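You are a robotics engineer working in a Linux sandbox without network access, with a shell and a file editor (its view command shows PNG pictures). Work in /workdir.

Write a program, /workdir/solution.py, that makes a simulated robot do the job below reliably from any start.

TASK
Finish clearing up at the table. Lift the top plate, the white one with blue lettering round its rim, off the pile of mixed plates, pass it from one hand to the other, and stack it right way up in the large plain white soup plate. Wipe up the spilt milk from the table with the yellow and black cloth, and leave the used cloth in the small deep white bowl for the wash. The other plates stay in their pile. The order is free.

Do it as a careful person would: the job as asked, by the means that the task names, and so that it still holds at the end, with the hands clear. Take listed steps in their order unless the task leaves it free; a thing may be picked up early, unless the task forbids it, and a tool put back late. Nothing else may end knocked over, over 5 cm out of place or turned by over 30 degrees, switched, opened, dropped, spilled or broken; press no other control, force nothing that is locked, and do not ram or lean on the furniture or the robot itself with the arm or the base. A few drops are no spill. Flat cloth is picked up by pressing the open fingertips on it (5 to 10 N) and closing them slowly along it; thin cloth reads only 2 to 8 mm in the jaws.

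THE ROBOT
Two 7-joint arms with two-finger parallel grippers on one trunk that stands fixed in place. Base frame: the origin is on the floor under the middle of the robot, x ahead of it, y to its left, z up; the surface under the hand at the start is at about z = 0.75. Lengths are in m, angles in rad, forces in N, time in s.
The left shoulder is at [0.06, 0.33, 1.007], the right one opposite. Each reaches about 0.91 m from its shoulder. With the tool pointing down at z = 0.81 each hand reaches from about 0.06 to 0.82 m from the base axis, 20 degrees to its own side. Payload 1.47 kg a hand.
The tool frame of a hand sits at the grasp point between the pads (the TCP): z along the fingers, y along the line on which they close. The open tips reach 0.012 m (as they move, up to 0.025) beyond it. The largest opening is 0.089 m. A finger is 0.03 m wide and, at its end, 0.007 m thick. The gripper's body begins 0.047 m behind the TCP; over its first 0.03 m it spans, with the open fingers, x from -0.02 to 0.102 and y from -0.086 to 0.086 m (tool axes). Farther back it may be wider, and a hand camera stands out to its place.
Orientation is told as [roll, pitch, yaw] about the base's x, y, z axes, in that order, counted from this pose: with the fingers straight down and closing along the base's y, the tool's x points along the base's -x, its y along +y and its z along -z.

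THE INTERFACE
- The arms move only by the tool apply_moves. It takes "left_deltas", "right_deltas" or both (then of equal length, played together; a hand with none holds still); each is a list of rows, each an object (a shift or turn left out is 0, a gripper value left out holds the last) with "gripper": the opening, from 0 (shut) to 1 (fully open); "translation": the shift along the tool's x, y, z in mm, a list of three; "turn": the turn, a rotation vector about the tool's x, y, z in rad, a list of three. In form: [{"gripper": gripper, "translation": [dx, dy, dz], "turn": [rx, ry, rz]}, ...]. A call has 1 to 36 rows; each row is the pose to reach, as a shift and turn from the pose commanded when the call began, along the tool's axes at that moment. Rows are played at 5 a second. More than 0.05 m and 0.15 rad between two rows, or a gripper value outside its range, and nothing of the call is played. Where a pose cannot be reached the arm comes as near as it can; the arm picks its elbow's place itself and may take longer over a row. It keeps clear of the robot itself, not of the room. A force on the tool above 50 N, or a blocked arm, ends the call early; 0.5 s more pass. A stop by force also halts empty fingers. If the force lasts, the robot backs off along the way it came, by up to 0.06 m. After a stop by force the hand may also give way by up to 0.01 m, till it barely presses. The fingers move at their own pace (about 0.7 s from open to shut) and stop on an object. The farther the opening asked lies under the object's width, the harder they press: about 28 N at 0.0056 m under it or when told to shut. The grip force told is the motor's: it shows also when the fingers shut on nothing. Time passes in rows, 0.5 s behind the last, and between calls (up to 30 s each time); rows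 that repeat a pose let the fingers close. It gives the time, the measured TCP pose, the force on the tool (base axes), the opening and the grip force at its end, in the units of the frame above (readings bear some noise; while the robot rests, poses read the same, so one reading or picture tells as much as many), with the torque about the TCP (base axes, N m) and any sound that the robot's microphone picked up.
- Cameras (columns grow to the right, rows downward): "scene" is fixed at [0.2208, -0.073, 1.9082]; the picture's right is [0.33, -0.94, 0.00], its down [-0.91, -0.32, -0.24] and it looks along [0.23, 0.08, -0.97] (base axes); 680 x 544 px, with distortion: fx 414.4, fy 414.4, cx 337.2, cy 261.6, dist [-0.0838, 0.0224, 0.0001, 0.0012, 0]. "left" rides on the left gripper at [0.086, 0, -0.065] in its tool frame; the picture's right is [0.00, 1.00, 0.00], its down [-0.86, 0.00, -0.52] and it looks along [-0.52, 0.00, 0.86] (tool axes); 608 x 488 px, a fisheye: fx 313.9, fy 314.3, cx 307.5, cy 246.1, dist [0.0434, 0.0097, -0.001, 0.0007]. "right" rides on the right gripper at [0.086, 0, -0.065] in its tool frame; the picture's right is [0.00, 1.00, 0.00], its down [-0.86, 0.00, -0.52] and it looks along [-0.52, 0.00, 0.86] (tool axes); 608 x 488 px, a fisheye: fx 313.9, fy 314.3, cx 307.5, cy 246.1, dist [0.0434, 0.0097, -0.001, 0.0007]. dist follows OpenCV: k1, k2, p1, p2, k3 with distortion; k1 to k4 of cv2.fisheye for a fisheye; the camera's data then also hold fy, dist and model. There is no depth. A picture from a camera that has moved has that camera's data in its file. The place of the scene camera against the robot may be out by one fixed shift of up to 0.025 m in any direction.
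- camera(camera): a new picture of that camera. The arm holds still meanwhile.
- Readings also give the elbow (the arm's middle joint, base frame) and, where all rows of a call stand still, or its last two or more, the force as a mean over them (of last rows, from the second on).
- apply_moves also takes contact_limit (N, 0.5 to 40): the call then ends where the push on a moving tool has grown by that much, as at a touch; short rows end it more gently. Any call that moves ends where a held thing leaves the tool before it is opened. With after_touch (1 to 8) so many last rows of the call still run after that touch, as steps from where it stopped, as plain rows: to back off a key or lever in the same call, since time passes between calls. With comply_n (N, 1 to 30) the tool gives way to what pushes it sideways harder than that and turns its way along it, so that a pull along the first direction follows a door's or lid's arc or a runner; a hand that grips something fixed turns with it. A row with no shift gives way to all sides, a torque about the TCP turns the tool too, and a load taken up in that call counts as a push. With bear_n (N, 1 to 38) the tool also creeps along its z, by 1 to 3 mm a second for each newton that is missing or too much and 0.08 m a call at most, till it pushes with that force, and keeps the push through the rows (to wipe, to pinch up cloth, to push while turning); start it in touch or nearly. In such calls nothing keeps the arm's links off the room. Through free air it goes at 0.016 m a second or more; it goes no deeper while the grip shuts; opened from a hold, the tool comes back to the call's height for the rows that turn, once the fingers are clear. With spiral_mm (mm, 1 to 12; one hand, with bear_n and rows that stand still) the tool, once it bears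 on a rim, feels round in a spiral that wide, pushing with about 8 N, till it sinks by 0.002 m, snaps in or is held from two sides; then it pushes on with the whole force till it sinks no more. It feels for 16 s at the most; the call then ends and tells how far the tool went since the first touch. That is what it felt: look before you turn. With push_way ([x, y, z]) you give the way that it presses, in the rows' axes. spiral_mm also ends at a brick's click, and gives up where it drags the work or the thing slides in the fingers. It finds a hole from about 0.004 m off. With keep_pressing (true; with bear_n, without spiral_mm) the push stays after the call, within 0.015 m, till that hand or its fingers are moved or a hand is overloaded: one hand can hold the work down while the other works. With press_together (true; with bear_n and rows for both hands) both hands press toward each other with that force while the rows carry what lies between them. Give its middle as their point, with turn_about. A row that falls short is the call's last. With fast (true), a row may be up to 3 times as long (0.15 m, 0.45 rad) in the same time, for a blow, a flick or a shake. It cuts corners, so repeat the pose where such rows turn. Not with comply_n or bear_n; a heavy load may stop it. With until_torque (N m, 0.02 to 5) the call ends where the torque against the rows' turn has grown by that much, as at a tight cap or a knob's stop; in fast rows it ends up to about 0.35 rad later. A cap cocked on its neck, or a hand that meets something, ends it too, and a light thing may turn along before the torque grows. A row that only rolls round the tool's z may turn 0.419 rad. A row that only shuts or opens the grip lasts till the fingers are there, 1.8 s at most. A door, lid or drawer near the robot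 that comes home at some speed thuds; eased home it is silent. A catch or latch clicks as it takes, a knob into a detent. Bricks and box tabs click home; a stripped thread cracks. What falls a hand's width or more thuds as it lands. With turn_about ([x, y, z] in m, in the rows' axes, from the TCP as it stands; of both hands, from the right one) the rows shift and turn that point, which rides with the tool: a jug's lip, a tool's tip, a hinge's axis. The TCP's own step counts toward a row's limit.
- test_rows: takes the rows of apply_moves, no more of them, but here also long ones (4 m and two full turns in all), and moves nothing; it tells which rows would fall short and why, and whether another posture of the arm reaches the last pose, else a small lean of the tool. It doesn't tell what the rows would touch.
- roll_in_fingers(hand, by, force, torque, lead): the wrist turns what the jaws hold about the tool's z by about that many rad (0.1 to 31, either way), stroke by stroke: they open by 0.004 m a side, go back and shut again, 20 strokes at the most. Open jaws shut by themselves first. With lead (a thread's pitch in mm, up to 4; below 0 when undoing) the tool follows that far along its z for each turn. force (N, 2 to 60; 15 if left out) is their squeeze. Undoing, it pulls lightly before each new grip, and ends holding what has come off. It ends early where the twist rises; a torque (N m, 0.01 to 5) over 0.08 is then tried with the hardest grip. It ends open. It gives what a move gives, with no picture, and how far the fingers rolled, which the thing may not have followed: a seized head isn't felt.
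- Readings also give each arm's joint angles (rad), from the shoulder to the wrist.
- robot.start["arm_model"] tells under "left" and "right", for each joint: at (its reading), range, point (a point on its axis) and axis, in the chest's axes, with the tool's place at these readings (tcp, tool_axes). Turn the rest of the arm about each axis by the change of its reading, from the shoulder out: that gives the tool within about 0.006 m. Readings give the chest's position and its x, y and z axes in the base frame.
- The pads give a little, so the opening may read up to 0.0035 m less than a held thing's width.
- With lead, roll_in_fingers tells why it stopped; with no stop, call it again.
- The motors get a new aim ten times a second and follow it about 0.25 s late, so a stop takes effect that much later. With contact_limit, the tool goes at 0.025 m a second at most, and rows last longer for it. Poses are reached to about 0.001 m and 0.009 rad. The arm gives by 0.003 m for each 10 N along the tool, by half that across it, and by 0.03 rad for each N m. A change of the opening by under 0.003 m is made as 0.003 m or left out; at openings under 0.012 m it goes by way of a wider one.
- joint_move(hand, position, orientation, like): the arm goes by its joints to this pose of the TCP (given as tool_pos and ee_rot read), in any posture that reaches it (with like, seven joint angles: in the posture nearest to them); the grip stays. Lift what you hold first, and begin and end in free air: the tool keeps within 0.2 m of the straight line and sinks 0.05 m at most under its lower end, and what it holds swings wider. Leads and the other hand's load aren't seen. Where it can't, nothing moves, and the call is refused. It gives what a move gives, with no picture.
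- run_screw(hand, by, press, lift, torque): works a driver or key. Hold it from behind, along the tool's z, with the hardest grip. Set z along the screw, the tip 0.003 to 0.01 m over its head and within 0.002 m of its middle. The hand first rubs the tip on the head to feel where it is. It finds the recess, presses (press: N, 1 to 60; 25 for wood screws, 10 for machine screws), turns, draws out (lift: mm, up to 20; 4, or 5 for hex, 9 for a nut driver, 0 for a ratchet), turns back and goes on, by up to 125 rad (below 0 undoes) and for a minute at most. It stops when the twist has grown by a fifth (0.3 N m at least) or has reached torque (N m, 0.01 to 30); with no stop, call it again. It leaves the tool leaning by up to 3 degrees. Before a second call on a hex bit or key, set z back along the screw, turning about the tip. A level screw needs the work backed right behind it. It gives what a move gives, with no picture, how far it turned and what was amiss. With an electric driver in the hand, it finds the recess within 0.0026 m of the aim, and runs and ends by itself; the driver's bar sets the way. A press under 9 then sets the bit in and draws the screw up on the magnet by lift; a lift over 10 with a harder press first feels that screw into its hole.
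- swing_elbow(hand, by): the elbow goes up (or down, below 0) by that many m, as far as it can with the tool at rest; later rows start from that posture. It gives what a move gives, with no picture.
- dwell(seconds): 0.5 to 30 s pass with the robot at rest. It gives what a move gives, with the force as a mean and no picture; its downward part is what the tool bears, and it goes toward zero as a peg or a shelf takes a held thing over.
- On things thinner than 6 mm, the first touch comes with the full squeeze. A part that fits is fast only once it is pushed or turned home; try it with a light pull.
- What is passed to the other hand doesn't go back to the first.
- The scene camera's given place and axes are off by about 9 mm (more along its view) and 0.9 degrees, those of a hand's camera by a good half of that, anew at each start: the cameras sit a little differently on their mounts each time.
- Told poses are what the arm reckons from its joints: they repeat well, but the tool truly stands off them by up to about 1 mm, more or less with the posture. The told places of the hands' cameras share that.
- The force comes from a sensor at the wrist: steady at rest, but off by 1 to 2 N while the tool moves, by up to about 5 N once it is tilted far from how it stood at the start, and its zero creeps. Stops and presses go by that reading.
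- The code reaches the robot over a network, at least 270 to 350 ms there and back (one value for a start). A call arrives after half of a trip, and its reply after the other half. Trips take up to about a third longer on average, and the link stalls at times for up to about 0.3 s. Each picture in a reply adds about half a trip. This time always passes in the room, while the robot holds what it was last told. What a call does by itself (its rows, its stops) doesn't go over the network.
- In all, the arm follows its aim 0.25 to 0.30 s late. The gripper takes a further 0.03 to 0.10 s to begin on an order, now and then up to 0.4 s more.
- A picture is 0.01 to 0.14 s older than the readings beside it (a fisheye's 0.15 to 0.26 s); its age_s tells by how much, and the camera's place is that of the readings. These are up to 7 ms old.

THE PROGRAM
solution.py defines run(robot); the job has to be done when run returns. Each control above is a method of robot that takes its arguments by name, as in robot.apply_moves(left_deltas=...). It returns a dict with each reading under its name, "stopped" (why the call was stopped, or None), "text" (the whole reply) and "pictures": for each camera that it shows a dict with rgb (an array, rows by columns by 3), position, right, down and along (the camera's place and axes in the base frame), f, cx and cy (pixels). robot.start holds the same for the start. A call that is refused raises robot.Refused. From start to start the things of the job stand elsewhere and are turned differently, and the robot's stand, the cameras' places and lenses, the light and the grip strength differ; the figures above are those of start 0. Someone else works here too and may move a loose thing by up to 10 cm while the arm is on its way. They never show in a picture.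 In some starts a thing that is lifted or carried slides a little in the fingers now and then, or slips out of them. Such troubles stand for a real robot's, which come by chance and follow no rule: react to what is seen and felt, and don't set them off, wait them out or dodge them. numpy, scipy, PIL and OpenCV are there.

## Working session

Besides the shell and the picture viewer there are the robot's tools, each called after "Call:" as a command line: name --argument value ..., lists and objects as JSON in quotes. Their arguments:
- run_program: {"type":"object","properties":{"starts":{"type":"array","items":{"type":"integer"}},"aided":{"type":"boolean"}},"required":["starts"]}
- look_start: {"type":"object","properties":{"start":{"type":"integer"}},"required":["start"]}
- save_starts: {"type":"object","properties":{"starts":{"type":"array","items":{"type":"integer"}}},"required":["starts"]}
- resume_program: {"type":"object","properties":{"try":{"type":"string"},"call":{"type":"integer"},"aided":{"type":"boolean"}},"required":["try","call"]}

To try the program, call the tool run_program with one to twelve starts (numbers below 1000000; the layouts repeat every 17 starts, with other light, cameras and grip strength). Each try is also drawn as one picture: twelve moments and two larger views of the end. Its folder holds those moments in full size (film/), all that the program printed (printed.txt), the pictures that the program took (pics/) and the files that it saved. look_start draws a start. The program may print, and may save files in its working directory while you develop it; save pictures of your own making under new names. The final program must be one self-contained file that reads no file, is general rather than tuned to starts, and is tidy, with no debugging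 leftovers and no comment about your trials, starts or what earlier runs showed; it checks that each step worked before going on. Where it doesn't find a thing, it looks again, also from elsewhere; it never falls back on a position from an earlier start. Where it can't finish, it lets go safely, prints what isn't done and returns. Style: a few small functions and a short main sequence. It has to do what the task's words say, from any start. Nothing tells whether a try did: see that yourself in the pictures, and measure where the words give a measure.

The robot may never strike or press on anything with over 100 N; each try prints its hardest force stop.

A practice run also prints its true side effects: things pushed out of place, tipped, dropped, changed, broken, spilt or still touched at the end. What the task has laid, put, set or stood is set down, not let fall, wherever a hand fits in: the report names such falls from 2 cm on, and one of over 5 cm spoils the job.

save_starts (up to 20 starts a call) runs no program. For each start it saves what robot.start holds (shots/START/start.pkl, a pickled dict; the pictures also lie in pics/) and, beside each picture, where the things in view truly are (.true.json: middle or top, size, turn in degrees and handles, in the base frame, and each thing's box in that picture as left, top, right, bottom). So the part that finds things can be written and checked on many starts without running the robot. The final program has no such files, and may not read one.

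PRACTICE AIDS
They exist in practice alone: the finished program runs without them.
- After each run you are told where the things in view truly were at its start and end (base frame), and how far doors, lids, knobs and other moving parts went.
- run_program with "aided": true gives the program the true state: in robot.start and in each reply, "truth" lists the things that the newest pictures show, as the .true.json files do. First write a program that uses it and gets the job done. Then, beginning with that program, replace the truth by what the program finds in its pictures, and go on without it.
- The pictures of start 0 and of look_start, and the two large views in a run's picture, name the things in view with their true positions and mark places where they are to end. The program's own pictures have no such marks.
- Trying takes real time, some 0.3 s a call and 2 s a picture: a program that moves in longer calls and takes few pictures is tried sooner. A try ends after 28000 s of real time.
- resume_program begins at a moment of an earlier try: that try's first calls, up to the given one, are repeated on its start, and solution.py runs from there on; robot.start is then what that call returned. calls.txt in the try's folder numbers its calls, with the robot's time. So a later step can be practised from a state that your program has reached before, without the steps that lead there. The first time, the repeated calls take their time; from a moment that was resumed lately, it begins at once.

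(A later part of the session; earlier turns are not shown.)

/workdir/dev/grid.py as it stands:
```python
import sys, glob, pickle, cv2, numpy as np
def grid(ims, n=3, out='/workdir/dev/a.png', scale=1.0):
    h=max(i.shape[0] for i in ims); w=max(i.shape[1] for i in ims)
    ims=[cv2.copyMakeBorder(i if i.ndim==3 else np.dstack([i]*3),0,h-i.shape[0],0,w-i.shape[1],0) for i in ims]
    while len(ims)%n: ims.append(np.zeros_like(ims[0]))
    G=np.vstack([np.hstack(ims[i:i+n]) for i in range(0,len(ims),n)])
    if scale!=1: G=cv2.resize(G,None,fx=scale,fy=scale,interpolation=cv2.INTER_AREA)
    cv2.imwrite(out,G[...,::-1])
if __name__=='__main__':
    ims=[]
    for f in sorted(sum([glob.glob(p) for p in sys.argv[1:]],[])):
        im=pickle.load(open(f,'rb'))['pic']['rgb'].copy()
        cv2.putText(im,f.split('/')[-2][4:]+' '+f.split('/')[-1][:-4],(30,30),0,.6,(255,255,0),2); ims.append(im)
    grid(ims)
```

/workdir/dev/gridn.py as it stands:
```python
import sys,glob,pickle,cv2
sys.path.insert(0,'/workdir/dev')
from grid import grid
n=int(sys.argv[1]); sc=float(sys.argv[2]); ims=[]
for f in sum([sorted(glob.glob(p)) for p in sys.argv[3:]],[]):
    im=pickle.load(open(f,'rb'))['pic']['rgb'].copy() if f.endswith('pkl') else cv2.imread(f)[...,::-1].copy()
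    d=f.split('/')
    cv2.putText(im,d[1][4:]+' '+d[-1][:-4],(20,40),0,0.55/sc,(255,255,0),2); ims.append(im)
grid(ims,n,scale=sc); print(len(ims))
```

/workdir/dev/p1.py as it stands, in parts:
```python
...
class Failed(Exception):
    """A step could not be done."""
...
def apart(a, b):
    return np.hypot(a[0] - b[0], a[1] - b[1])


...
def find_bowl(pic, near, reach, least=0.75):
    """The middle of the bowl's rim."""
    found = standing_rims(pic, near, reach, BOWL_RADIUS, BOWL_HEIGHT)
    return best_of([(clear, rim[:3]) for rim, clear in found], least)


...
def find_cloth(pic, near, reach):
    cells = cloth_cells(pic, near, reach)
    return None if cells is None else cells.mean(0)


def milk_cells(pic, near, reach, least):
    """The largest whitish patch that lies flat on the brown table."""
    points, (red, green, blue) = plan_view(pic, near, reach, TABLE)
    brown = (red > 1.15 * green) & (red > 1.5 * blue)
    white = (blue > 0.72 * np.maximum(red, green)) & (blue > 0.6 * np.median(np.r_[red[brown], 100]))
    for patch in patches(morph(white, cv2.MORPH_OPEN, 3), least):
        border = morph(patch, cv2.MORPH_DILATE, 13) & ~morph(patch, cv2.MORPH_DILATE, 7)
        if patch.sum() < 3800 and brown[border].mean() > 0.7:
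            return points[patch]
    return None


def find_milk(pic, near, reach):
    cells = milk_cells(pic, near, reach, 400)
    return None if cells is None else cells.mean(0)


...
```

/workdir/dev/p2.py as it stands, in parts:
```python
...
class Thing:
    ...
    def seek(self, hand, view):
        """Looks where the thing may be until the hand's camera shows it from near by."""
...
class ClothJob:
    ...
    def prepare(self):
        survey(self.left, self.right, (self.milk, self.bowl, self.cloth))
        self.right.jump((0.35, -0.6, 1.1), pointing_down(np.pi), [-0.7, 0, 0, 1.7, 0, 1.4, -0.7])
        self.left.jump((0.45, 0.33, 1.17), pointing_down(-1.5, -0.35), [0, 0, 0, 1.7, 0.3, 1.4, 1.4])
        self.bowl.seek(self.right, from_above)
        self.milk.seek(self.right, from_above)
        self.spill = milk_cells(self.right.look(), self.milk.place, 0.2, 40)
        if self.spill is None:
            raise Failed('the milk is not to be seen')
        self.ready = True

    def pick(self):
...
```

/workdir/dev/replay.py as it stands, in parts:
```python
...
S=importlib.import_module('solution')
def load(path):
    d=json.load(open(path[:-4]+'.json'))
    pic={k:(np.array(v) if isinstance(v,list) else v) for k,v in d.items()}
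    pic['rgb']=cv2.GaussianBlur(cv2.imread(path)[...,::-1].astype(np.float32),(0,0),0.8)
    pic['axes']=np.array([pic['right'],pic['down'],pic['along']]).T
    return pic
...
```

View /workdir/dev/milk25.png

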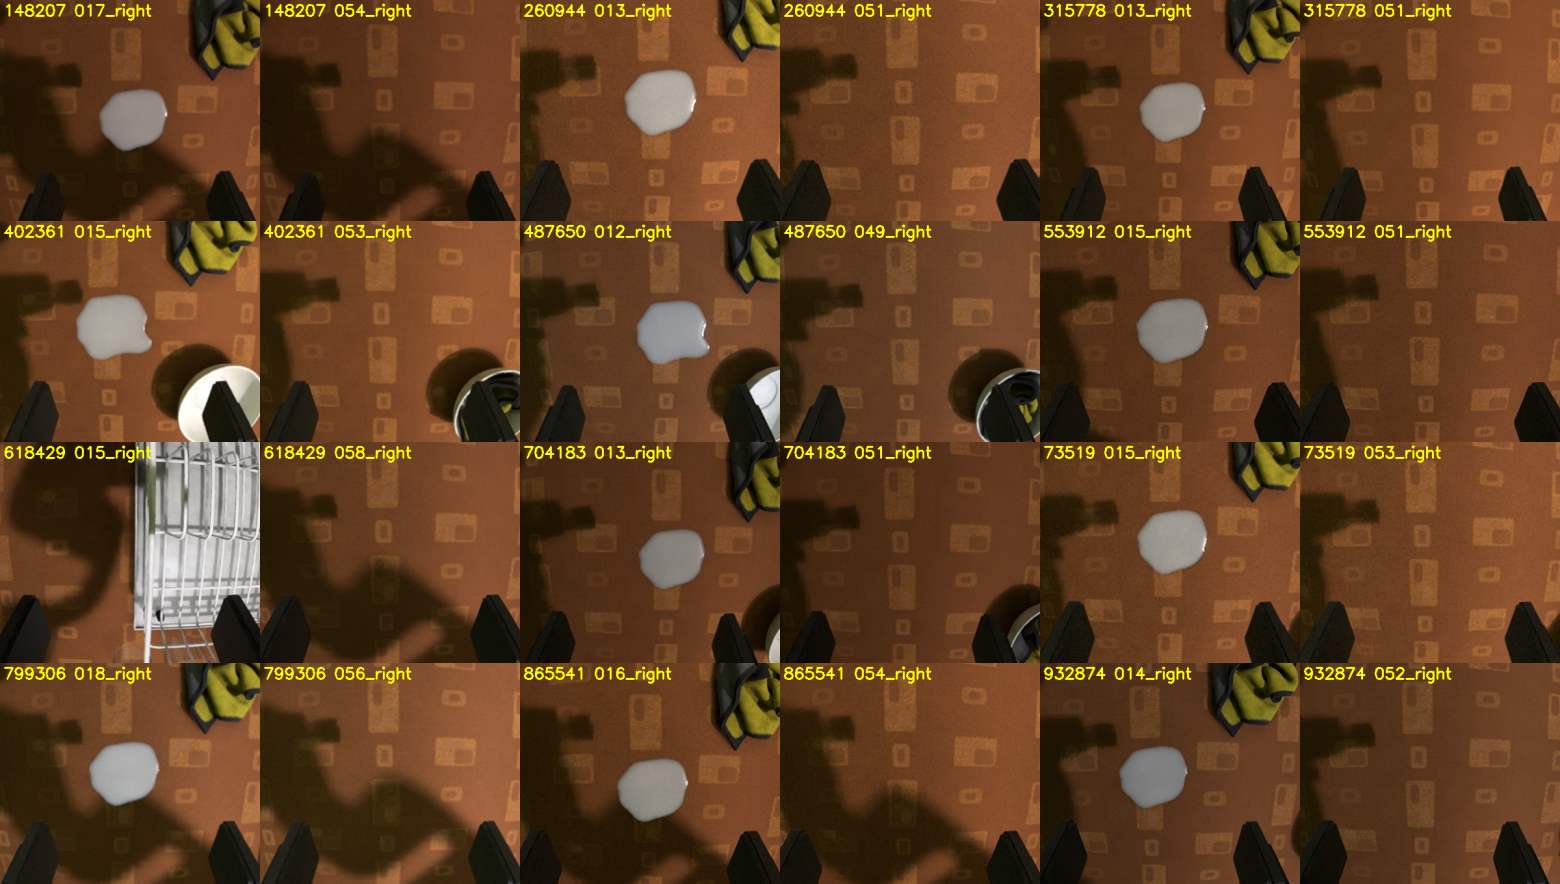

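View /workdir/dev/bowl25.png

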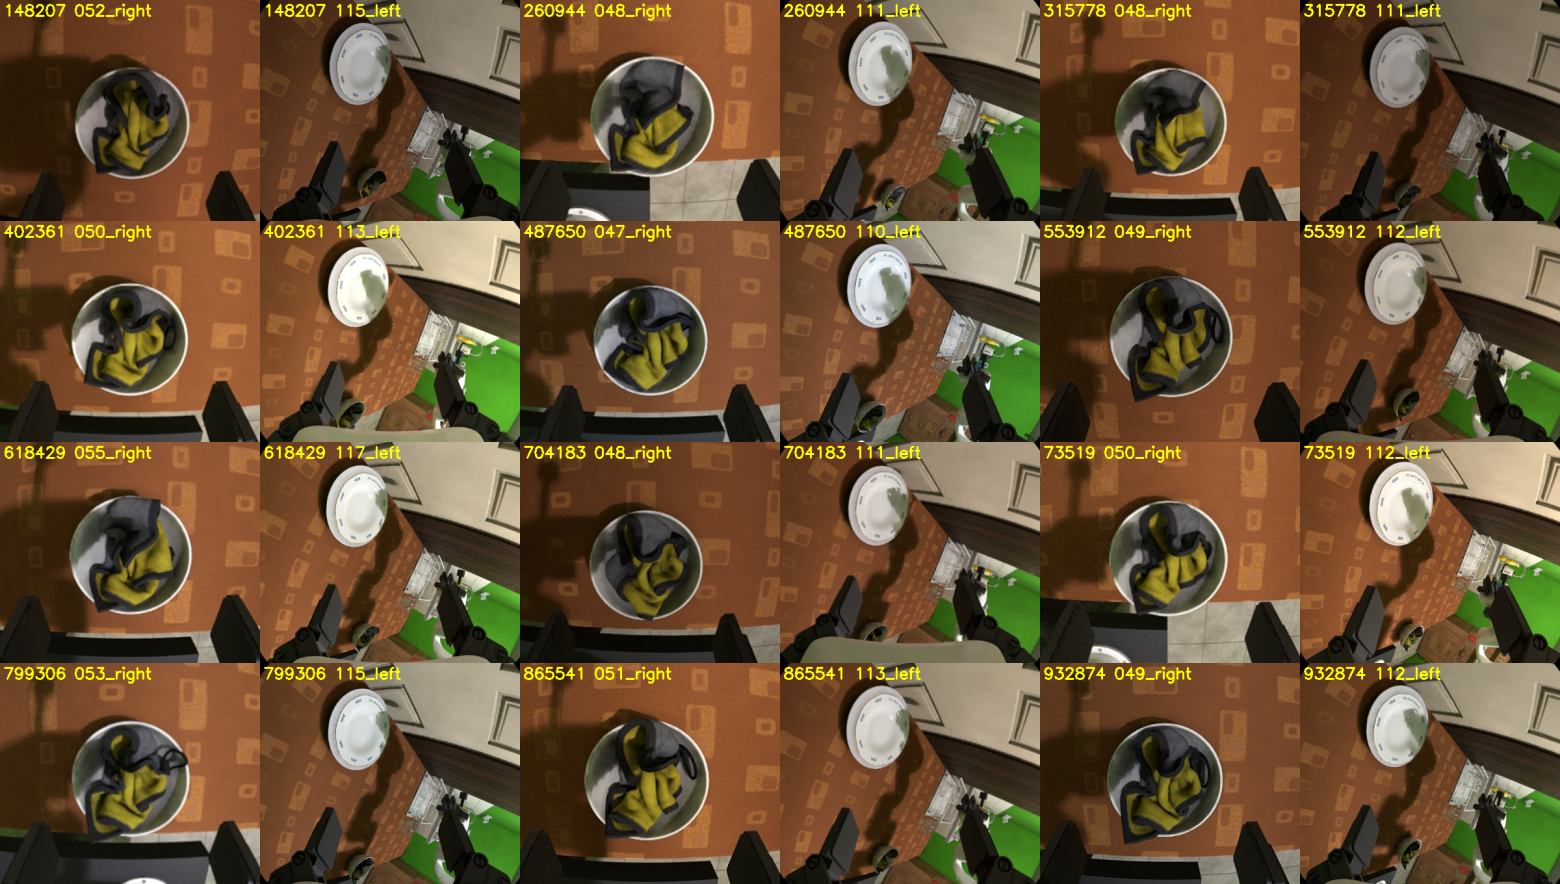

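```bash
cd /workdir; r=runs/025_start618429/pics; python dev/gridn.py 4 0.6 $r/004_scene.png $r/012_right.png $r/013_scene.png $r/015_right.png $r/016_left.png runs/025_start148207/pics/003_scene.png runs/025_start148207/pics/011_scene.png runs/025_start799306/pics/004_scene.png runs/025_start865541/pics/004_scene.png runs/025_start865541/pics/012_scene.png runs/025_start260944/pics/003_scene.png runs/025_start260944/pics/007_scene.png; cat $r/012_right.json; echo; cat $r/015_right.json; echo; cat > dev/replay3.py <<'EOF'
from replay import *
import glob
np.set_printoptions(precision=3,suppress=True)
for run in sorted(glob.glob('runs/02[45]*')):
    ps=[p for p in sorted(glob.glob(run+'/pics/*_scene.png')) if '/000_' not in p]
    sc=load(ps[0])
    print(run[5:],S.find_milk(sc,*S.AREA),S.find_bowl(sc,*S.AREA),S.find_cloth(sc,*S.AREA))
EOF
python dev/replay3.py
```

```text
12
{"position": [0.8287, -0.6192, 1.0691], "right": [0.0011, -1.0, 0.0005], "down": [-0.9714, -0.001, 0.2377], "along": [-0.2377, -0.0009, -0.9714], "f": 313.9, "cx": 307.5, "cy": 246.1, "fy": 314.3, "dist": [0.0434, 0.0097, -0.001, 0.0007], "model": "fisheye", "age_s": 0.229}
{"position": [0.8278, -0.6202, 1.0696], "right": [0.001, -1.0, -0.0002], "down": [-0.9711, -0.001, 0.2384], "along": [-0.2384, -0.0001, -0.9711], "f": 313.9, "cx": 307.5, "cy": 246.1, "fy": 314.3, "dist": [0.0434, 0.0097, -0.001, 0.0007], "model": "fisheye", "age_s": 0.236}
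024_start13013 [ 0.499 -0.132  0.75 ] [ 0.401 -0.456  0.817] [ 0.668 -0.291  0.775]
024_start14014 [ 0.485 -0.016  0.75 ] [ 0.42  -0.207  0.817] [ 0.66  -0.168  0.775]
024_start15015 [0.488 0.083 0.75 ] [ 0.342 -0.251  0.817] [ 0.652 -0.072  0.775]
024_start16016 [ 0.51  -0.086  0.75 ] [ 0.344 -0.27   0.817] [ 0.689 -0.24   0.775]
024_start17017 [0.517 0.081 0.75 ] [ 0.358 -0.299  0.817] [ 0.683 -0.076  0.775]
024_start18018 [0.49  0.043 0.75 ] [ 0.354 -0.283  0.817] [ 0.668 -0.118  0.775]
024_start19019 [ 0.554 -0.06   0.75 ] [ 0.512 -0.315  0.817] [ 0.718 -0.216  0.775]
024_start20020 [ 0.471 -0.157  0.75 ] [ 0.285 -0.499  0.817] [ 0.636 -0.311  0.775]
024_start21021 [ 0.497 -0.02   0.75 ] [ 0.362 -0.268  0.817] [ 0.673 -0.179  0.775]
024_start22022 [ 0.491 -0.009  0.75 ] [ 0.326 -0.413  0.817] [ 0.657 -0.167  0.775]
024_start23023 [ 0.486 -0.14   0.75 ] [ 0.368 -0.316  0.817] [ 0.658 -0.296  0.775]
024_start24024 [0.479 0.076 0.75 ] [ 0.361 -0.322  0.817] [ 0.653 -0.08   0.775]
025_start148207 [ 0.794 -0.627  0.75 ] [ 0.454 -0.268  0.817] [ 0.66  -0.063  0.775]
025_start260944 [ 0.482 -0.113  0.75 ] None [ 0.649 -0.268  0.775]
025_start315778 [0.485 0.076 0.75 ] [ 0.365 -0.32   0.817] [ 0.658 -0.083  0.775]
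025_start402361 [ 0.485 -0.158  0.75 ] [ 0.37  -0.338  0.817] [ 0.655 -0.313  0.775]
025_start487650 [ 0.488 -0.098  0.75 ] [ 0.371 -0.274  0.817] [ 0.66  -0.245  0.775]
025_start553912 [0.493 0.075 0.75 ] [ 0.452 -0.28   0.817] [ 0.661 -0.08   0.775]
025_start618429 [ 0.774 -0.628  0.75 ] [ 0.354 -0.306  0.817] [ 0.64  -0.07   0.775]
025_start704183 [0.494 0.012 0.75 ] [ 0.362 -0.237  0.817] [ 0.691 -0.153  0.775]
025_start73519 [ 0.476 -0.124  0.75 ] [ 0.292 -0.464  0.817] [ 0.648 -0.279  0.775]
025_start799306 [ 0.806 -0.625  0.75 ] [ 0.338 -0.277  0.817] [ 0.671 -0.057  0.775]
025_start865541 [ 0.801 -0.627  0.75 ] [ 0.392 -0.291  0.817] [ 0.677 -0.061  0.775]
025_start932874 [ 0.494 -0.045  0.75 ] [ 0.372 -0.41   0.817] [ 0.671 -0.205  0.775]
```

View /workdir/dev/a.png

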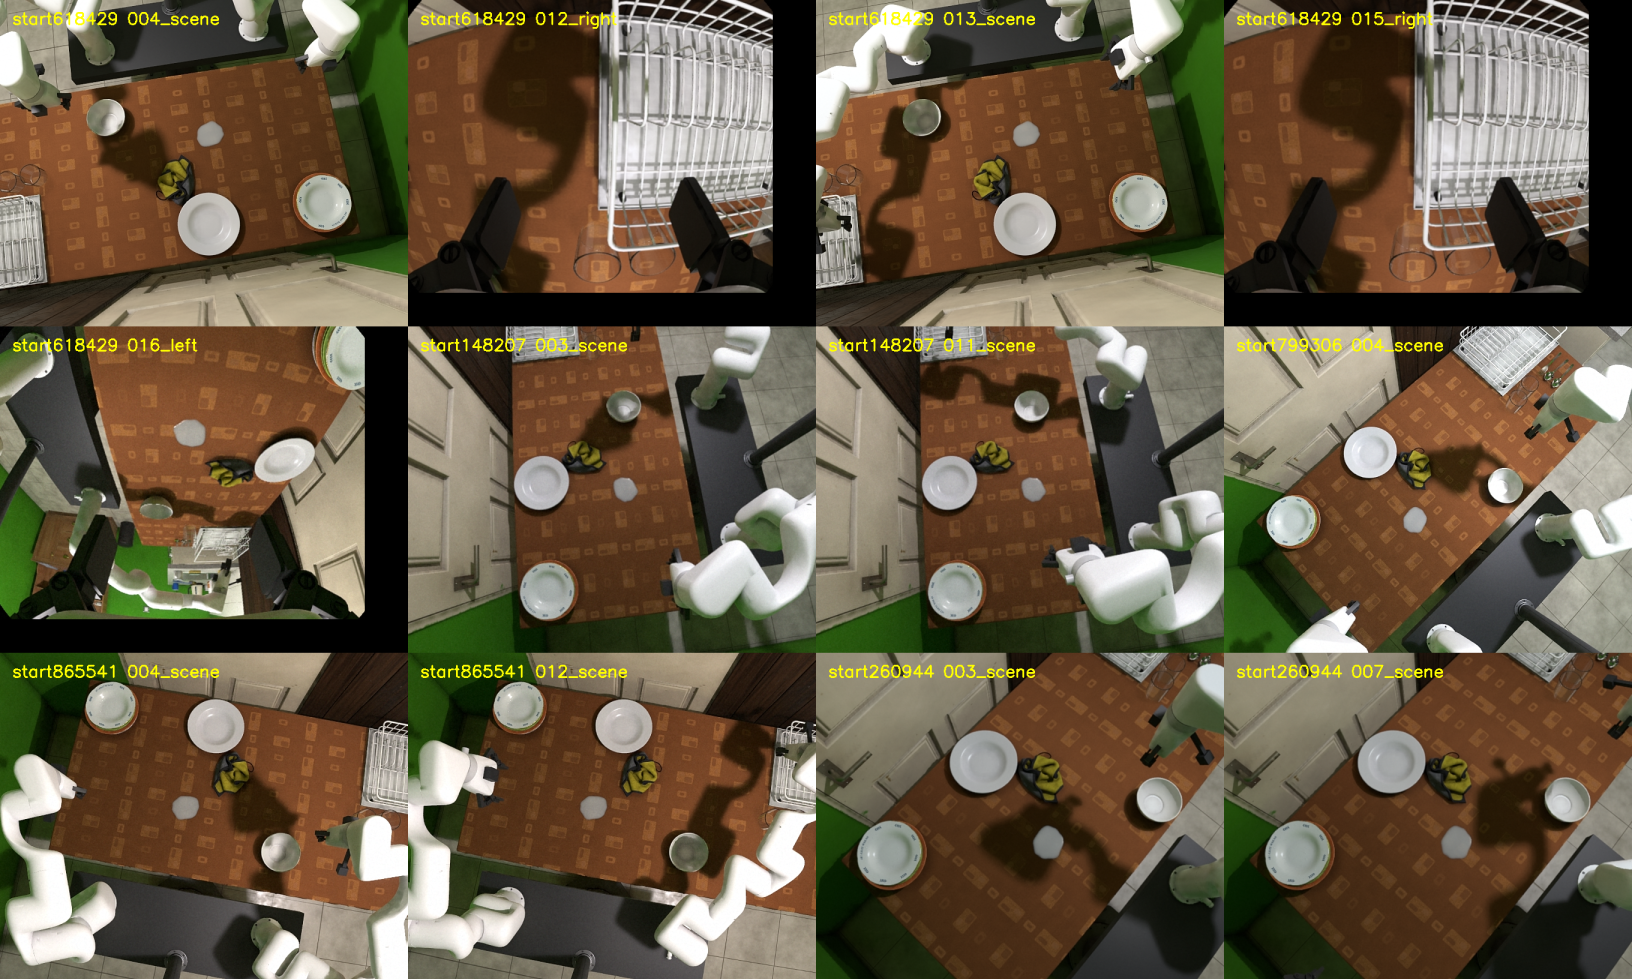

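```bash
cd /workdir && python - <<'EOF'
def sub(path, pairs):
    s = open(path).read()
    for a, b in pairs:
        assert s.count(a) == 1, (path, a, s.count(a))
        s = s.replace(a, b)
    open(path, 'w').write(s)
sub('dev/p1.py', [
('''    """The largest whitish patch that lies flat on the brown table."""''',
 '''    """The largest whitish patch that lies wholly within reach, with the brown table all round it."""'''),
("""        if patch.sum() < 3800 and brown[border].mean() > 0.7:
""",
"""        cut_off = patch[[0, -1]].any() or patch[:, [0, -1]].any()
        if not cut_off and patch.sum() < 3800 and brown[border].mean() > 0.7:
"""),
])
sub('dev/p2.py', [
("""        self.bowl.seek(self.right, from_above)
        self.milk.seek(self.right, from_above)
""", """        self.milk.seek(self.right, from_above)
"""),
("""            raise Failed('the milk is not to be seen')
""", """            raise Failed('the milk is not to be seen')
        self.bowl.seek(self.right, from_above)
"""),
])
EOF
cat dev/p1.py dev/p2.py > dev/v4.py
cat > dev/replay4.py <<'EOF'
from replay import *
import glob, v3, v4
np.set_printoptions(precision=3,suppress=True)
n=0
for p in sorted(glob.glob('runs/02[45]*/pics/*.png'))+sorted(glob.glob('shots/*/pics/*_scene.png')):
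    pic=load(p)
    if 'model' not in pic: print('no model',p); continue
    a,b=v3.find_milk(pic,*S.AREA),v4.find_milk(pic,*S.AREA); n+=1
    odd=b is not None and not (0.44<b[0]<0.59 and -0.19<b[1]<0.13)
    if (a is None)!=(b is None) or (a is not None and S.apart(a,b)>0.001) or odd: print(p,a,b,'ODD' if odd else '')
print(n)
EOF
time python dev/replay4.py | cut -c1-150 | tail -70
```

```text
runs/024_start13013/pics/063_right.png [0.807 0.209 0.75 ] [0.807 0.209 0.75 ] ODD
runs/024_start14014/pics/065_right.png [0.816 0.318 0.75 ] [0.816 0.318 0.75 ] ODD
runs/024_start15015/pics/038_left.png [ 0.785 -0.624  0.75 ] None 
runs/024_start15015/pics/040_left.png [ 0.785 -0.624  0.75 ] None 
runs/024_start15015/pics/056_scene.png [ 0.771 -0.634  0.75 ] None 
runs/024_start15015/pics/061_left.png [ 0.811 -0.623  0.75 ] None 
runs/024_start15015/pics/064_right.png [0.807 0.41  0.75 ] [0.807 0.41  0.75 ] ODD
runs/024_start15015/pics/066_left.png [ 0.789 -0.622  0.75 ] None 
runs/024_start15015/pics/110_left.png [ 0.805 -0.634  0.75 ] None 
runs/024_start16016/pics/065_right.png [0.81  0.248 0.75 ] [0.81  0.248 0.75 ] ODD
runs/024_start17017/pics/036_left.png [ 0.742 -0.635  0.75 ] None 
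runs/024_start17017/pics/039_left.png [ 0.792 -0.635  0.75 ] None 
runs/024_start17017/pics/041_left.png [ 0.793 -0.635  0.75 ] None 
runs/024_start17017/pics/057_scene.png [ 0.841 -0.633  0.75 ] None 
runs/024_start17017/pics/062_left.png [ 0.826 -0.631  0.75 ] None 
runs/024_start17017/pics/065_right.png [0.808 0.415 0.75 ] [0.808 0.415 0.75 ] ODD
runs/024_start17017/pics/067_left.png [ 0.805 -0.632  0.75 ] None 
runs/024_start17017/pics/111_left.png [ 0.805 -0.632  0.75 ] None 
runs/024_start19019/pics/063_right.png [0.866 0.261 0.75 ] [0.866 0.261 0.75 ] ODD
runs/024_start20020/pics/062_right.png [0.825 0.2   0.75 ] [0.825 0.2   0.75 ] ODD
runs/024_start21021/pics/065_right.png [0.816 0.333 0.75 ] [0.816 0.333 0.75 ] ODD
runs/024_start22022/pics/068_right.png [0.805 0.346 0.75 ] [0.805 0.346 0.75 ] ODD
runs/024_start23023/pics/063_right.png [0.816 0.209 0.75 ] [0.816 0.209 0.75 ] ODD
runs/024_start24024/pics/063_right.png [0.814 0.408 0.75 ] [0.814 0.408 0.75 ] ODD
runs/025_start148207/pics/000_scene.png [ 0.794 -0.626  0.75 ] [0.491 0.089 0.75 ] 
runs/025_start148207/pics/003_scene.png [ 0.794 -0.627  0.75 ] [0.491 0.09  0.75 ] 
runs/025_start148207/pics/011_scene.png [ 0.793 -0.627  0.75 ] [0.491 0.09  0.75 ] 
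runs/025_start148207/pics/019_right.png [ 0.418 -0.388  0.75 ] [ 0.418 -0.388  0.75 ] ODD
runs/025_start148207/pics/022_right.png [ 0.35  -0.428  0.75 ] [ 0.35  -0.428  0.75 ] ODD
runs/025_start148207/pics/061_scene.png [ 0.794 -0.627  0.75 ] None 
runs/025_start148207/pics/069_right.png [0.816 0.406 0.75 ] [0.816 0.406 0.75 ] ODD
runs/025_start260944/pics/064_right.png [0.815 0.199 0.75 ] [0.815 0.199 0.75 ] ODD
runs/025_start315778/pics/018_right.png [ 0.251 -0.492  0.75 ] [ 0.251 -0.492  0.75 ] ODD
runs/025_start315778/pics/064_right.png [0.809 0.41  0.75 ] [0.809 0.41  0.75 ] ODD
runs/025_start402361/pics/066_right.png [0.815 0.206 0.75 ] [0.815 0.206 0.75 ] ODD
runs/025_start487650/pics/063_right.png [0.809 0.188 0.75 ] [0.809 0.188 0.75 ] ODD
runs/025_start553912/pics/017_right.png [ 0.335 -0.301  0.75 ] [ 0.335 -0.301  0.75 ] ODD
runs/025_start553912/pics/020_right.png [ 0.351 -0.476  0.75 ] [ 0.351 -0.476  0.75 ] ODD
runs/025_start553912/pics/040_left.png [ 0.777 -0.637  0.75 ] None 
runs/025_start553912/pics/042_left.png [ 0.777 -0.637  0.75 ] None 
runs/025_start553912/pics/063_left.png [ 0.776 -0.628  0.75 ] None 
runs/025_start553912/pics/066_right.png [0.827 0.397 0.75 ] [0.827 0.397 0.75 ] ODD
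runs/025_start553912/pics/068_left.png [ 0.794 -0.63   0.75 ] None 
runs/025_start553912/pics/070_left.png [ 0.798 -0.626  0.75 ] None 
runs/025_start553912/pics/112_left.png [ 0.797 -0.629  0.75 ] None 
runs/025_start618429/pics/000_scene.png [ 0.774 -0.628  0.75 ] [0.469 0.086 0.75 ] 
runs/025_start618429/pics/004_scene.png [ 0.774 -0.628  0.75 ] [0.469 0.087 0.75 ] 
runs/025_start618429/pics/012_right.png [ 0.748 -0.635  0.75 ] None 
runs/025_start618429/pics/013_scene.png [ 0.766 -0.628  0.75 ] [0.469 0.086 0.75 ] 
runs/025_start618429/pics/015_right.png [ 0.749 -0.635  0.75 ] None 
runs/025_start618429/pics/064_scene.png [ 0.773 -0.628  0.75 ] None 
runs/025_start618429/pics/069_left.png [ 0.795 -0.626  0.75 ] None 
runs/025_start618429/pics/071_right.png [0.825 0.403 0.75 ] [0.825 0.403 0.75 ] ODD
runs/025_start618429/pics/117_left.png [ 0.79  -0.629  0.75 ] None 
runs/025_start704183/pics/064_right.png [0.816 0.302 0.75 ] [0.816 0.302 0.75 ] ODD
runs/025_start73519/pics/066_right.png [0.81 0.2  0.75] [0.81 0.2  0.75] ODD
runs/025_start799306/pics/000_scene.png [ 0.807 -0.625  0.75 ] [0.503 0.1   0.75 ] 
runs/025_start799306/pics/004_scene.png [ 0.806 -0.625  0.75 ] [0.503 0.101 0.75 ] 
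runs/025_start799306/pics/012_scene.png [ 0.806 -0.625  0.75 ] [0.503 0.101 0.75 ] 
runs/025_start799306/pics/062_scene.png [ 0.807 -0.625  0.75 ] None 
runs/025_start799306/pics/069_right.png [0.807 0.4   0.75 ] [0.807 0.4   0.75 ] ODD
runs/025_start865541/pics/000_scene.png [ 0.801 -0.627  0.75 ] [0.519 0.099 0.75 ] 
runs/025_start865541/pics/004_scene.png [ 0.801 -0.627  0.75 ] [0.519 0.099 0.75 ] 
runs/025_start865541/pics/021_right.png [ 0.224 -0.531  0.75 ] [ 0.224 -0.531  0.75 ] ODD
runs/025_start865541/pics/060_scene.png [ 0.801 -0.627  0.75 ] None 
runs/025_start865541/pics/067_right.png [0.832 0.416 0.75 ] [0.832 0.416 0.75 ] ODD
runs/025_start932874/pics/065_right.png [0.816 0.329 0.75 ] [0.816 0.329 0.75 ] ODD
633
real	1m4.063s
user	0m53.140s
sys	0m10.470s
```

```bash
cd /workdir && cp dev/v4.py solution.py && diff dev/v3.py solution.py; python -c "
print([s%17 for s in (148207,618429,799306,865541,22022,16016,260944)])
base=[31007,87211,129850,176433,223901,281117,337460,391852,446019,509377,571288,640133,688745,741902,812664,877390,951226]
S=[b+(k-b)%17 for k,b in enumerate(base)]
print(S,[s%17 for s in S])"
```

```text
300c300
<     """The largest whitish patch that lies flat on the brown table."""
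---
>     """The largest whitish patch that lies wholly within reach, with the brown table all round it."""
306c306,307
<         if patch.sum() < 3800 and brown[border].mean() > 0.7:
---
>         cut_off = patch[[0, -1]].any() or patch[:, [0, -1]].any()
>         if not cut_off and patch.sum() < 3800 and brown[border].mean() > 0.7:
545d545
<         self.bowl.seek(self.right, from_above)
549a550
>         self.bowl.seek(self.right, from_above)
[1, 3, 0, 3, 7, 2, 11]
[31008, 87211, 129865, 176446, 223911, 281117, 337473, 391857, 446020, 509380, 571295, 640146, 688750, 741910, 812665, 877402, 951234] [0, 1, 2, 3, 4, 5, 6, 7, 8, 9, 10, 11, 12, 13, 14, 15, 16]
```

Call:
run_program --starts '[31008,87211,129865,176446,223911,281117,337473,391857,446020]'

```text
start 31008: the program ran to its end; ended at 207 s after 85 calls; force stops 0; side effects: none; picture: runs/026_start31008/film.png
truly, at the start (base frame, m): lettered plate middle [0.832, 0.437, 0.821], turned -90.0 degrees; large soup plate middle [0.84, 0.01, 0.769], turned 160.0 degrees; microfibre cloth middle [0.665, -0.087, 0.768], its own corners [[0.556, -0.054, 0.755], [0.665, -0.09, 0.753], [0.713, -0.127, 0.753], [0.667, -0.09, 0.791]], 31% lying open; cereal bowl middle [0.331, -0.302, 0.784], turned -108.0 degrees; hanging loop middle [0.704, -0.155, 0.753]
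truly, at the end (base frame, m): lettered plate middle [0.834, 0.002, 0.776], turned -112.0 degrees; large soup plate middle [0.84, 0.01, 0.769], turned 160.0 degrees; microfibre cloth middle [0.332, -0.303, 0.791], its own corners [[0.267, -0.262, 0.842], [0.329, -0.3, 0.777], [0.355, -0.361, 0.804], [0.328, -0.293, 0.822]], 18% lying open; cereal bowl middle [0.331, -0.302, 0.784], turned -108.0 degrees; room door middle [1.068, 0.046, 1.002], turned to 0.0 degrees (shut 0.0, open 85.0); flowered plate middle [0.835, 0.436, 0.813], turned -78.0 degrees; ribbed plate middle [0.834, 0.437, 0.806], turned -115.0 degrees; ribbed plate middle [0.833, 0.437, 0.8], turned -50.0 degrees; door handle middle [1.068, 0.331, 1.03], turned to -0.0 degrees (shut 0.0, open 40.0); plastic plate middle [0.832, 0.438, 0.794], turned -90.0 degrees; glazed plate middle [0.831, 0.438, 0.784], turned -15.0 degrees; glazed plate middle [0.831, 0.438, 0.775], turned -70.0 degrees; small soup plate middle [0.832, 0.437, 0.766], turned -90.0 degrees
truly, parts that move: room door turns from 0 (shut) to 85 (open) degrees: 0 at the start, 0 to 0 on the way, 0 at the end; door handle turns from 0 (shut) to 40 (open) degrees: -0 at the start, -0 to -0 on the way, -0 at the end
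All done.

start 87211: the program ran to its end; ended at 207 s after 86 calls; force stops 0; side effects: none; picture: runs/026_start87211/film.png
truly, at the start (base frame, m): lettered plate middle [0.832, 0.437, 0.821], turned -90.0 degrees; large soup plate middle [0.84, 0.01, 0.769], turned 160.0 degrees; microfibre cloth middle [0.665, -0.087, 0.768], its own corners [[0.556, -0.054, 0.755], [0.665, -0.09, 0.753], [0.713, -0.127, 0.753], [0.667, -0.09, 0.791]], 31% lying open; cereal bowl middle [0.455, -0.288, 0.784], turned -132.0 degrees; hanging loop middle [0.704, -0.155, 0.753]
truly, at the end (base frame, m): lettered plate middle [0.837, 0.001, 0.776], turned -114.0 degrees; large soup plate middle [0.84, 0.01, 0.769], turned 160.0 degrees; microfibre cloth middle [0.457, -0.29, 0.792], its own corners [[0.4, -0.239, 0.841], [0.459, -0.286, 0.792], [0.432, -0.321, 0.769], [0.458, -0.277, 0.832]], 18% lying open; cereal bowl middle [0.455, -0.288, 0.784], turned -132.0 degrees; room door middle [1.068, 0.046, 1.002], turned to 0.0 degrees (shut 0.0, open 85.0); flowered plate middle [0.834, 0.436, 0.813], turned -79.0 degrees; ribbed plate middle [0.833, 0.437, 0.806], turned -115.0 degrees; ribbed plate middle [0.832, 0.437, 0.8], turned -50.0 degrees; door handle middle [1.068, 0.331, 1.03], turned to -0.0 degrees (shut 0.0, open 40.0); plastic plate middle [0.832, 0.438, 0.794], turned -90.0 degrees; glazed plate middle [0.831, 0.438, 0.784], turned -15.0 degrees; glazed plate middle [0.831, 0.438, 0.775], turned -70.0 degrees; small soup plate middle [0.832, 0.437, 0.766], turned -90.0 degrees
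truly, parts that move: room door turns from 0 (shut) to 85 (open) degrees: 0 at the start, 0 to 0 on the way, 0 at the end; door handle turns from 0 (shut) to 40 (open) degrees: -0 at the start, -0 to -0 on the way, -0 at the end
All done.

start 129865: the program ran to its end; ended at 202 s after 86 calls; force stops 0; side effects: none; picture: runs/026_start129865/film.png
truly, at the start (base frame, m): lettered plate middle [0.832, 0.287, 0.821], turned -90.0 degrees; large soup plate middle [0.84, -0.14, 0.769], turned 160.0 degrees; microfibre cloth middle [0.665, -0.237, 0.768], its own corners [[0.556, -0.204, 0.755], [0.665, -0.24, 0.753], [0.713, -0.277, 0.753], [0.667, -0.24, 0.791]], 31% lying open; cereal bowl middle [0.326, -0.264, 0.784], turned -130.0 degrees; hanging loop middle [0.704, -0.305, 0.753]
truly, at the end (base frame, m): lettered plate middle [0.836, -0.147, 0.776], turned -109.0 degrees; large soup plate middle [0.84, -0.14, 0.769], turned 160.0 degrees; microfibre cloth middle [0.327, -0.263, 0.79], its own corners [[0.277, -0.207, 0.84], [0.324, -0.263, 0.78], [0.346, -0.314, 0.795], [0.323, -0.256, 0.824]], 18% lying open; cereal bowl middle [0.326, -0.264, 0.784], turned -130.0 degrees; room door middle [1.068, -0.104, 1.002], turned to 0.0 degrees (shut 0.0, open 85.0); flowered plate middle [0.831, 0.286, 0.813], turned -78.0 degrees; door handle middle [1.068, 0.181, 1.03], turned to -0.0 degrees (shut 0.0, open 40.0); ribbed plate middle [0.831, 0.287, 0.806], turned -115.0 degrees; ribbed plate middle [0.83, 0.288, 0.8], turned -50.0 degrees; plastic plate middle [0.83, 0.289, 0.794], turned -90.0 degrees; glazed plate middle [0.831, 0.288, 0.784], turned -15.0 degrees; glazed plate middle [0.831, 0.288, 0.775], turned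 -70.0 degrees; small soup plate middle [0.832, 0.287, 0.766], turned -90.0 degrees
truly, parts that move: room door turns from 0 (shut) to 85 (open) degrees: 0 at the start, 0 to 0 on the way, 0 at the end; door handle turns from 0 (shut) to 40 (open) degrees: -0 at the start, -0 to -0 on the way, -0 at the end
All done.

start 176446: the program ran to its end; ended at 220 s after 89 calls; force stops 0; side effects: none; picture: runs/026_start176446/film.png
truly, at the start (base frame, m): lettered plate middle [0.832, 0.437, 0.821], turned -90.0 degrees; large soup plate middle [0.84, 0.01, 0.769], turned 160.0 degrees; microfibre cloth middle [0.665, -0.087, 0.768], its own corners [[0.556, -0.054, 0.755], [0.665, -0.09, 0.753], [0.713, -0.127, 0.753], [0.667, -0.09, 0.791]], 31% lying open; cereal bowl middle [0.377, -0.32, 0.784], turned -32.0 degrees; hanging loop middle [0.704, -0.155, 0.753]
truly, at the end (base frame, m): lettered plate middle [0.841, 0.011, 0.776], turned -112.0 degrees; large soup plate middle [0.84, 0.01, 0.769], turned 160.0 degrees; microfibre cloth middle [0.383, -0.319, 0.791], its own corners [[0.329, -0.296, 0.782], [0.378, -0.316, 0.783], [0.382, -0.382, 0.802], [0.379, -0.302, 0.821]], 19% lying open; cereal bowl middle [0.377, -0.32, 0.784], turned -33.0 degrees; room door middle [1.068, 0.046, 1.002], turned to 0.0 degrees (shut 0.0, open 85.0); flowered plate middle [0.833, 0.436, 0.813], turned -79.0 degrees; ribbed plate middle [0.832, 0.437, 0.806], turned -115.0 degrees; ribbed plate middle [0.832, 0.438, 0.8], turned -50.0 degrees; door handle middle [1.068, 0.331, 1.03], turned to -0.0 degrees (shut 0.0, open 40.0); plastic plate middle [0.831, 0.439, 0.794], turned -90.0 degrees; glazed plate middle [0.831,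 0.438, 0.784], turned -15.0 degrees; glazed plate middle [0.831, 0.438, 0.775], turned -70.0 degrees; small soup plate middle [0.832, 0.437, 0.766], turned -90.0 degrees
truly, parts that move: room door turns from 0 (shut) to 85 (open) degrees: 0 at the start, 0 to 0 on the way, 0 at the end; door handle turns from 0 (shut) to 40 (open) degrees: -0 at the start, -0 to -0 on the way, -0 at the end
All done.

start 223911: the program ran to its end; ended at 211 s after 87 calls; force stops 0; side effects: none; picture: runs/026_start223911/film.png
truly, at the start (base frame, m): lettered plate middle [0.832, 0.437, 0.821], turned -90.0 degrees; large soup plate middle [0.84, 0.01, 0.769], turned 160.0 degrees; microfibre cloth middle [0.665, -0.087, 0.768], its own corners [[0.556, -0.054, 0.755], [0.665, -0.09, 0.753], [0.713, -0.127, 0.753], [0.667, -0.09, 0.791]], 31% lying open; cereal bowl middle [0.352, -0.267, 0.784], turned -90.0 degrees; hanging loop middle [0.704, -0.155, 0.753]
truly, at the end (base frame, m): lettered plate middle [0.837, 0.007, 0.776], turned -111.0 degrees; large soup plate middle [0.84, 0.01, 0.769], turned 160.0 degrees; microfibre cloth middle [0.352, -0.269, 0.791], its own corners [[0.284, -0.248, 0.83], [0.352, -0.261, 0.781], [0.337, -0.324, 0.787], [0.342, -0.248, 0.824]], 18% lying open; cereal bowl middle [0.351, -0.268, 0.784], turned -89.0 degrees; room door middle [1.068, 0.046, 1.002], turned to 0.0 degrees (shut 0.0, open 85.0); flowered plate middle [0.833, 0.437, 0.813], turned -78.0 degrees; ribbed plate middle [0.833, 0.437, 0.806], turned -115.0 degrees; ribbed plate middle [0.832, 0.438, 0.8], turned -50.0 degrees; plastic plate middle [0.831, 0.439, 0.794], turned -90.0 degrees; door handle middle [1.068,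 0.331, 1.03], turned to -0.0 degrees (shut 0.0, open 40.0); glazed plate middle [0.831, 0.438, 0.784], turned -15.0 degrees; glazed plate middle [0.831, 0.438, 0.775], turned -70.0 degrees; small soup plate middle [0.832, 0.437, 0.766], turned -90.0 degrees
truly, parts that move: room door turns from 0 (shut) to 85 (open) degrees: 0 at the start, 0 to 0 on the way, 0 at the end; door handle turns from 0 (shut) to 40 (open) degrees: -0 at the start, -0 to -0 on the way, -0 at the end
All done.

start 281117: the program ran to its end; ended at 199 s after 85 calls; force stops 0; side effects: none; picture: runs/026_start281117/film.png
truly, at the start (base frame, m): lettered plate middle [0.832, 0.237, 0.821], turned -90.0 degrees; large soup plate middle [0.84, -0.19, 0.769], turned 160.0 degrees; microfibre cloth middle [0.665, -0.287, 0.768], its own corners [[0.556, -0.254, 0.755], [0.665, -0.29, 0.753], [0.713, -0.327, 0.753], [0.667, -0.29, 0.791]], 31% lying open; cereal bowl middle [0.374, -0.306, 0.784], turned -44.0 degrees; hanging loop middle [0.704, -0.355, 0.753]
truly, at the end (base frame, m): lettered plate middle [0.84, -0.193, 0.776], turned -113.0 degrees; large soup plate middle [0.84, -0.19, 0.769], turned 160.0 degrees; microfibre cloth middle [0.376, -0.306, 0.791], its own corners [[0.319, -0.252, 0.843], [0.375, -0.306, 0.781], [0.384, -0.358, 0.793], [0.375, -0.3, 0.822]], 18% lying open; cereal bowl middle [0.374, -0.306, 0.784], turned -44.0 degrees; room door middle [1.068, -0.154, 1.002], turned to 0.0 degrees (shut 0.0, open 85.0); flowered plate middle [0.832, 0.236, 0.813], turned -79.0 degrees; door handle middle [1.068, 0.131, 1.03], turned to -0.0 degrees (shut 0.0, open 40.0); ribbed plate middle [0.831, 0.237, 0.806], turned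 -115.0 degrees; ribbed plate middle [0.83, 0.238, 0.8], turned -50.0 degrees; plastic plate middle [0.83, 0.239, 0.794], turned -90.0 degrees; glazed plate middle [0.831, 0.238, 0.784], turned -15.0 degrees; glazed plate middle [0.831, 0.238, 0.775], turned -70.0 degrees; small soup plate middle [0.832, 0.237, 0.766], turned -90.0 degrees
truly, parts that move: room door turns from 0 (shut) to 85 (open) degrees: 0 at the start, 0 to 0 on the way, 0 at the end; door handle turns from 0 (shut) to 40 (open) degrees: -0 at the start, -0 to -0 on the way, -0 at the end
All done.

start 337473: the program ran to its end; ended at 204 s after 85 calls; force stops 0; side effects: none; picture: runs/026_start337473/film.png
truly, at the start (base frame, m): lettered plate middle [0.832, 0.337, 0.821], turned -90.0 degrees; large soup plate middle [0.84, -0.09, 0.769], turned 160.0 degrees; microfibre cloth middle [0.665, -0.187, 0.768], its own corners [[0.556, -0.154, 0.755], [0.665, -0.19, 0.753], [0.713, -0.227, 0.753], [0.667, -0.19, 0.791]], 31% lying open; cereal bowl middle [0.428, -0.218, 0.784], turned -15.0 degrees; hanging loop middle [0.704, -0.255, 0.753]
truly, at the end (base frame, m): lettered plate middle [0.834, -0.095, 0.776], turned -110.0 degrees; large soup plate middle [0.84, -0.091, 0.769], turned 159.0 degrees; microfibre cloth middle [0.426, -0.216, 0.79], its own corners [[0.357, -0.201, 0.829], [0.416, -0.213, 0.778], [0.429, -0.267, 0.793], [0.417, -0.2, 0.822]], 18% lying open; cereal bowl middle [0.428, -0.218, 0.784], turned -15.0 degrees; room door middle [1.068, -0.054, 1.002], turned to 0.0 degrees (shut 0.0, open 85.0); hanging loop middle [0.447, -0.274, 0.807]; flowered plate middle [0.833, 0.336, 0.813], turned -78.0 degrees; ribbed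 plate middle [0.832, 0.337, 0.806], turned -116.0 degrees; door handle middle [1.068, 0.231, 1.03], turned to -0.0 degrees (shut 0.0, open 40.0); ribbed plate middle [0.831, 0.337, 0.8], turned -50.0 degrees; plastic plate middle [0.831, 0.339, 0.794], turned -90.0 degrees; glazed plate middle [0.831, 0.338, 0.784], turned -15.0 degrees; glazed plate middle [0.831, 0.338, 0.775], turned -70.0 degrees; small soup plate middle [0.832, 0.337, 0.766], turned -90.0 degrees
truly, parts that move: room door turns from 0 (shut) to 85 (open) degrees: 0 at the start, 0 to 0 on the way, 0 at the end; door handle turns from 0 (shut) to 40 (open) degrees: -0 at the start, -0 to -0 on the way, -0 at the end
All done.

start 391857: the program ran to its end; ended at 216 s after 85 calls; force stops 0; side effects: none; picture: runs/026_start391857/film.png
truly, at the start (base frame, m): lettered plate middle [0.832, 0.387, 0.821], turned -90.0 degrees; large soup plate middle [0.84, -0.04, 0.769], turned 160.0 degrees; microfibre cloth middle [0.665, -0.137, 0.768], its own corners [[0.556, -0.104, 0.755], [0.665, -0.14, 0.753], [0.713, -0.177, 0.753], [0.667, -0.14, 0.791]], 31% lying open; cereal bowl middle [0.327, -0.378, 0.784], turned 76.0 degrees; hanging loop middle [0.704, -0.205, 0.753]
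truly, at the end (base frame, m): lettered plate middle [0.84, -0.047, 0.776], turned -112.0 degrees; large soup plate middle [0.841, -0.041, 0.769], turned 159.0 degrees; microfibre cloth middle [0.33, -0.377, 0.79], its own corners [[0.289, -0.318, 0.83], [0.326, -0.376, 0.781], [0.343, -0.435, 0.795], [0.328, -0.372, 0.825]], 18% lying open; cereal bowl middle [0.327, -0.378, 0.784], turned 76.0 degrees; room door middle [1.068, -0.004, 1.002], turned to 0.0 degrees (shut 0.0, open 85.0); flowered plate middle [0.833, 0.386, 0.813], turned -78.0 degrees; ribbed plate middle [0.832, 0.387, 0.806], turned -115.0 degrees; door handle middle [1.068, 0.281, 1.03], turned to -0.0 degrees (shut 0.0, open 40.0); ribbed plate middle [0.831, 0.388, 0.8], turned -50.0 degrees; plastic plate middle [0.831, 0.389, 0.794], turned -90.0 degrees; glazed plate middle [0.831, 0.388, 0.784], turned -15.0 degrees; glazed plate middle [0.831, 0.388, 0.775], turned -70.0 degrees; small soup plate middle [0.832, 0.387, 0.766], turned -90.0 degrees
truly, parts that move: room door turns from 0 (shut) to 85 (open) degrees: 0 at the start, 0 to 0 on the way, 0 at the end; door handle turns from 0 (shut) to 40 (open) degrees: -0 at the start, -0 to -0 on the way, -0 at the end
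All done.

start 446020: the program ran to its end; ended at 207 s after 85 calls; force stops 0; side effects: none; picture: runs/026_start446020/film.png
truly, at the start (base frame, m): lettered plate middle [0.832, 0.237, 0.821], turned -90.0 degrees; large soup plate middle [0.84, -0.19, 0.769], turned 160.0 degrees; microfibre cloth middle [0.665, -0.287, 0.768], its own corners [[0.556, -0.254, 0.755], [0.665, -0.29, 0.753], [0.713, -0.327, 0.753], [0.667, -0.29, 0.791]], 31% lying open; cereal bowl middle [0.391, -0.449, 0.784], turned -167.0 degrees; hanging loop middle [0.704, -0.355, 0.753]
truly, at the end (base frame, m): lettered plate middle [0.839, -0.197, 0.776], turned -111.0 degrees; large soup plate middle [0.84, -0.19, 0.769], turned 160.0 degrees; microfibre cloth middle [0.393, -0.446, 0.79], its own corners [[0.361, -0.381, 0.84], [0.388, -0.448, 0.782], [0.392, -0.502, 0.799], [0.391, -0.439, 0.826]], 19% lying open; cereal bowl middle [0.391, -0.449, 0.784], turned -167.0 degrees; room door middle [1.068, -0.154, 1.002], turned to 0.0 degrees (shut 0.0, open 85.0); door handle middle [1.068, 0.131, 1.03], turned to -0.0 degrees (shut 0.0, open 40.0); flowered plate middle [0.833, 0.236, 0.813], turned -78.0 degrees; ribbed plate middle [0.832, 0.237, 0.806], turned -115.0 degrees; ribbed plate middle [0.831, 0.237, 0.8], turned -50.0 degrees; plastic plate middle [0.831, 0.239, 0.794], turned -90.0 degrees; glazed plate middle [0.831, 0.238, 0.784], turned -15.0 degrees; glazed plate middle [0.831, 0.238, 0.775], turned -70.0 degrees; small soup plate middle [0.832, 0.237, 0.766], turned -90.0 degrees; hanging loop middle [0.412, -0.507, 0.812]
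truly, parts that move: room door turns from 0 (shut) to 85 (open) degrees: 0 at the start, 0 to 0 on the way, 0 at the end; door handle turns from 0 (shut) to 40 (open) degrees: -0 at the start, -0 to -0 on the way, -0 at the end
All done.
```

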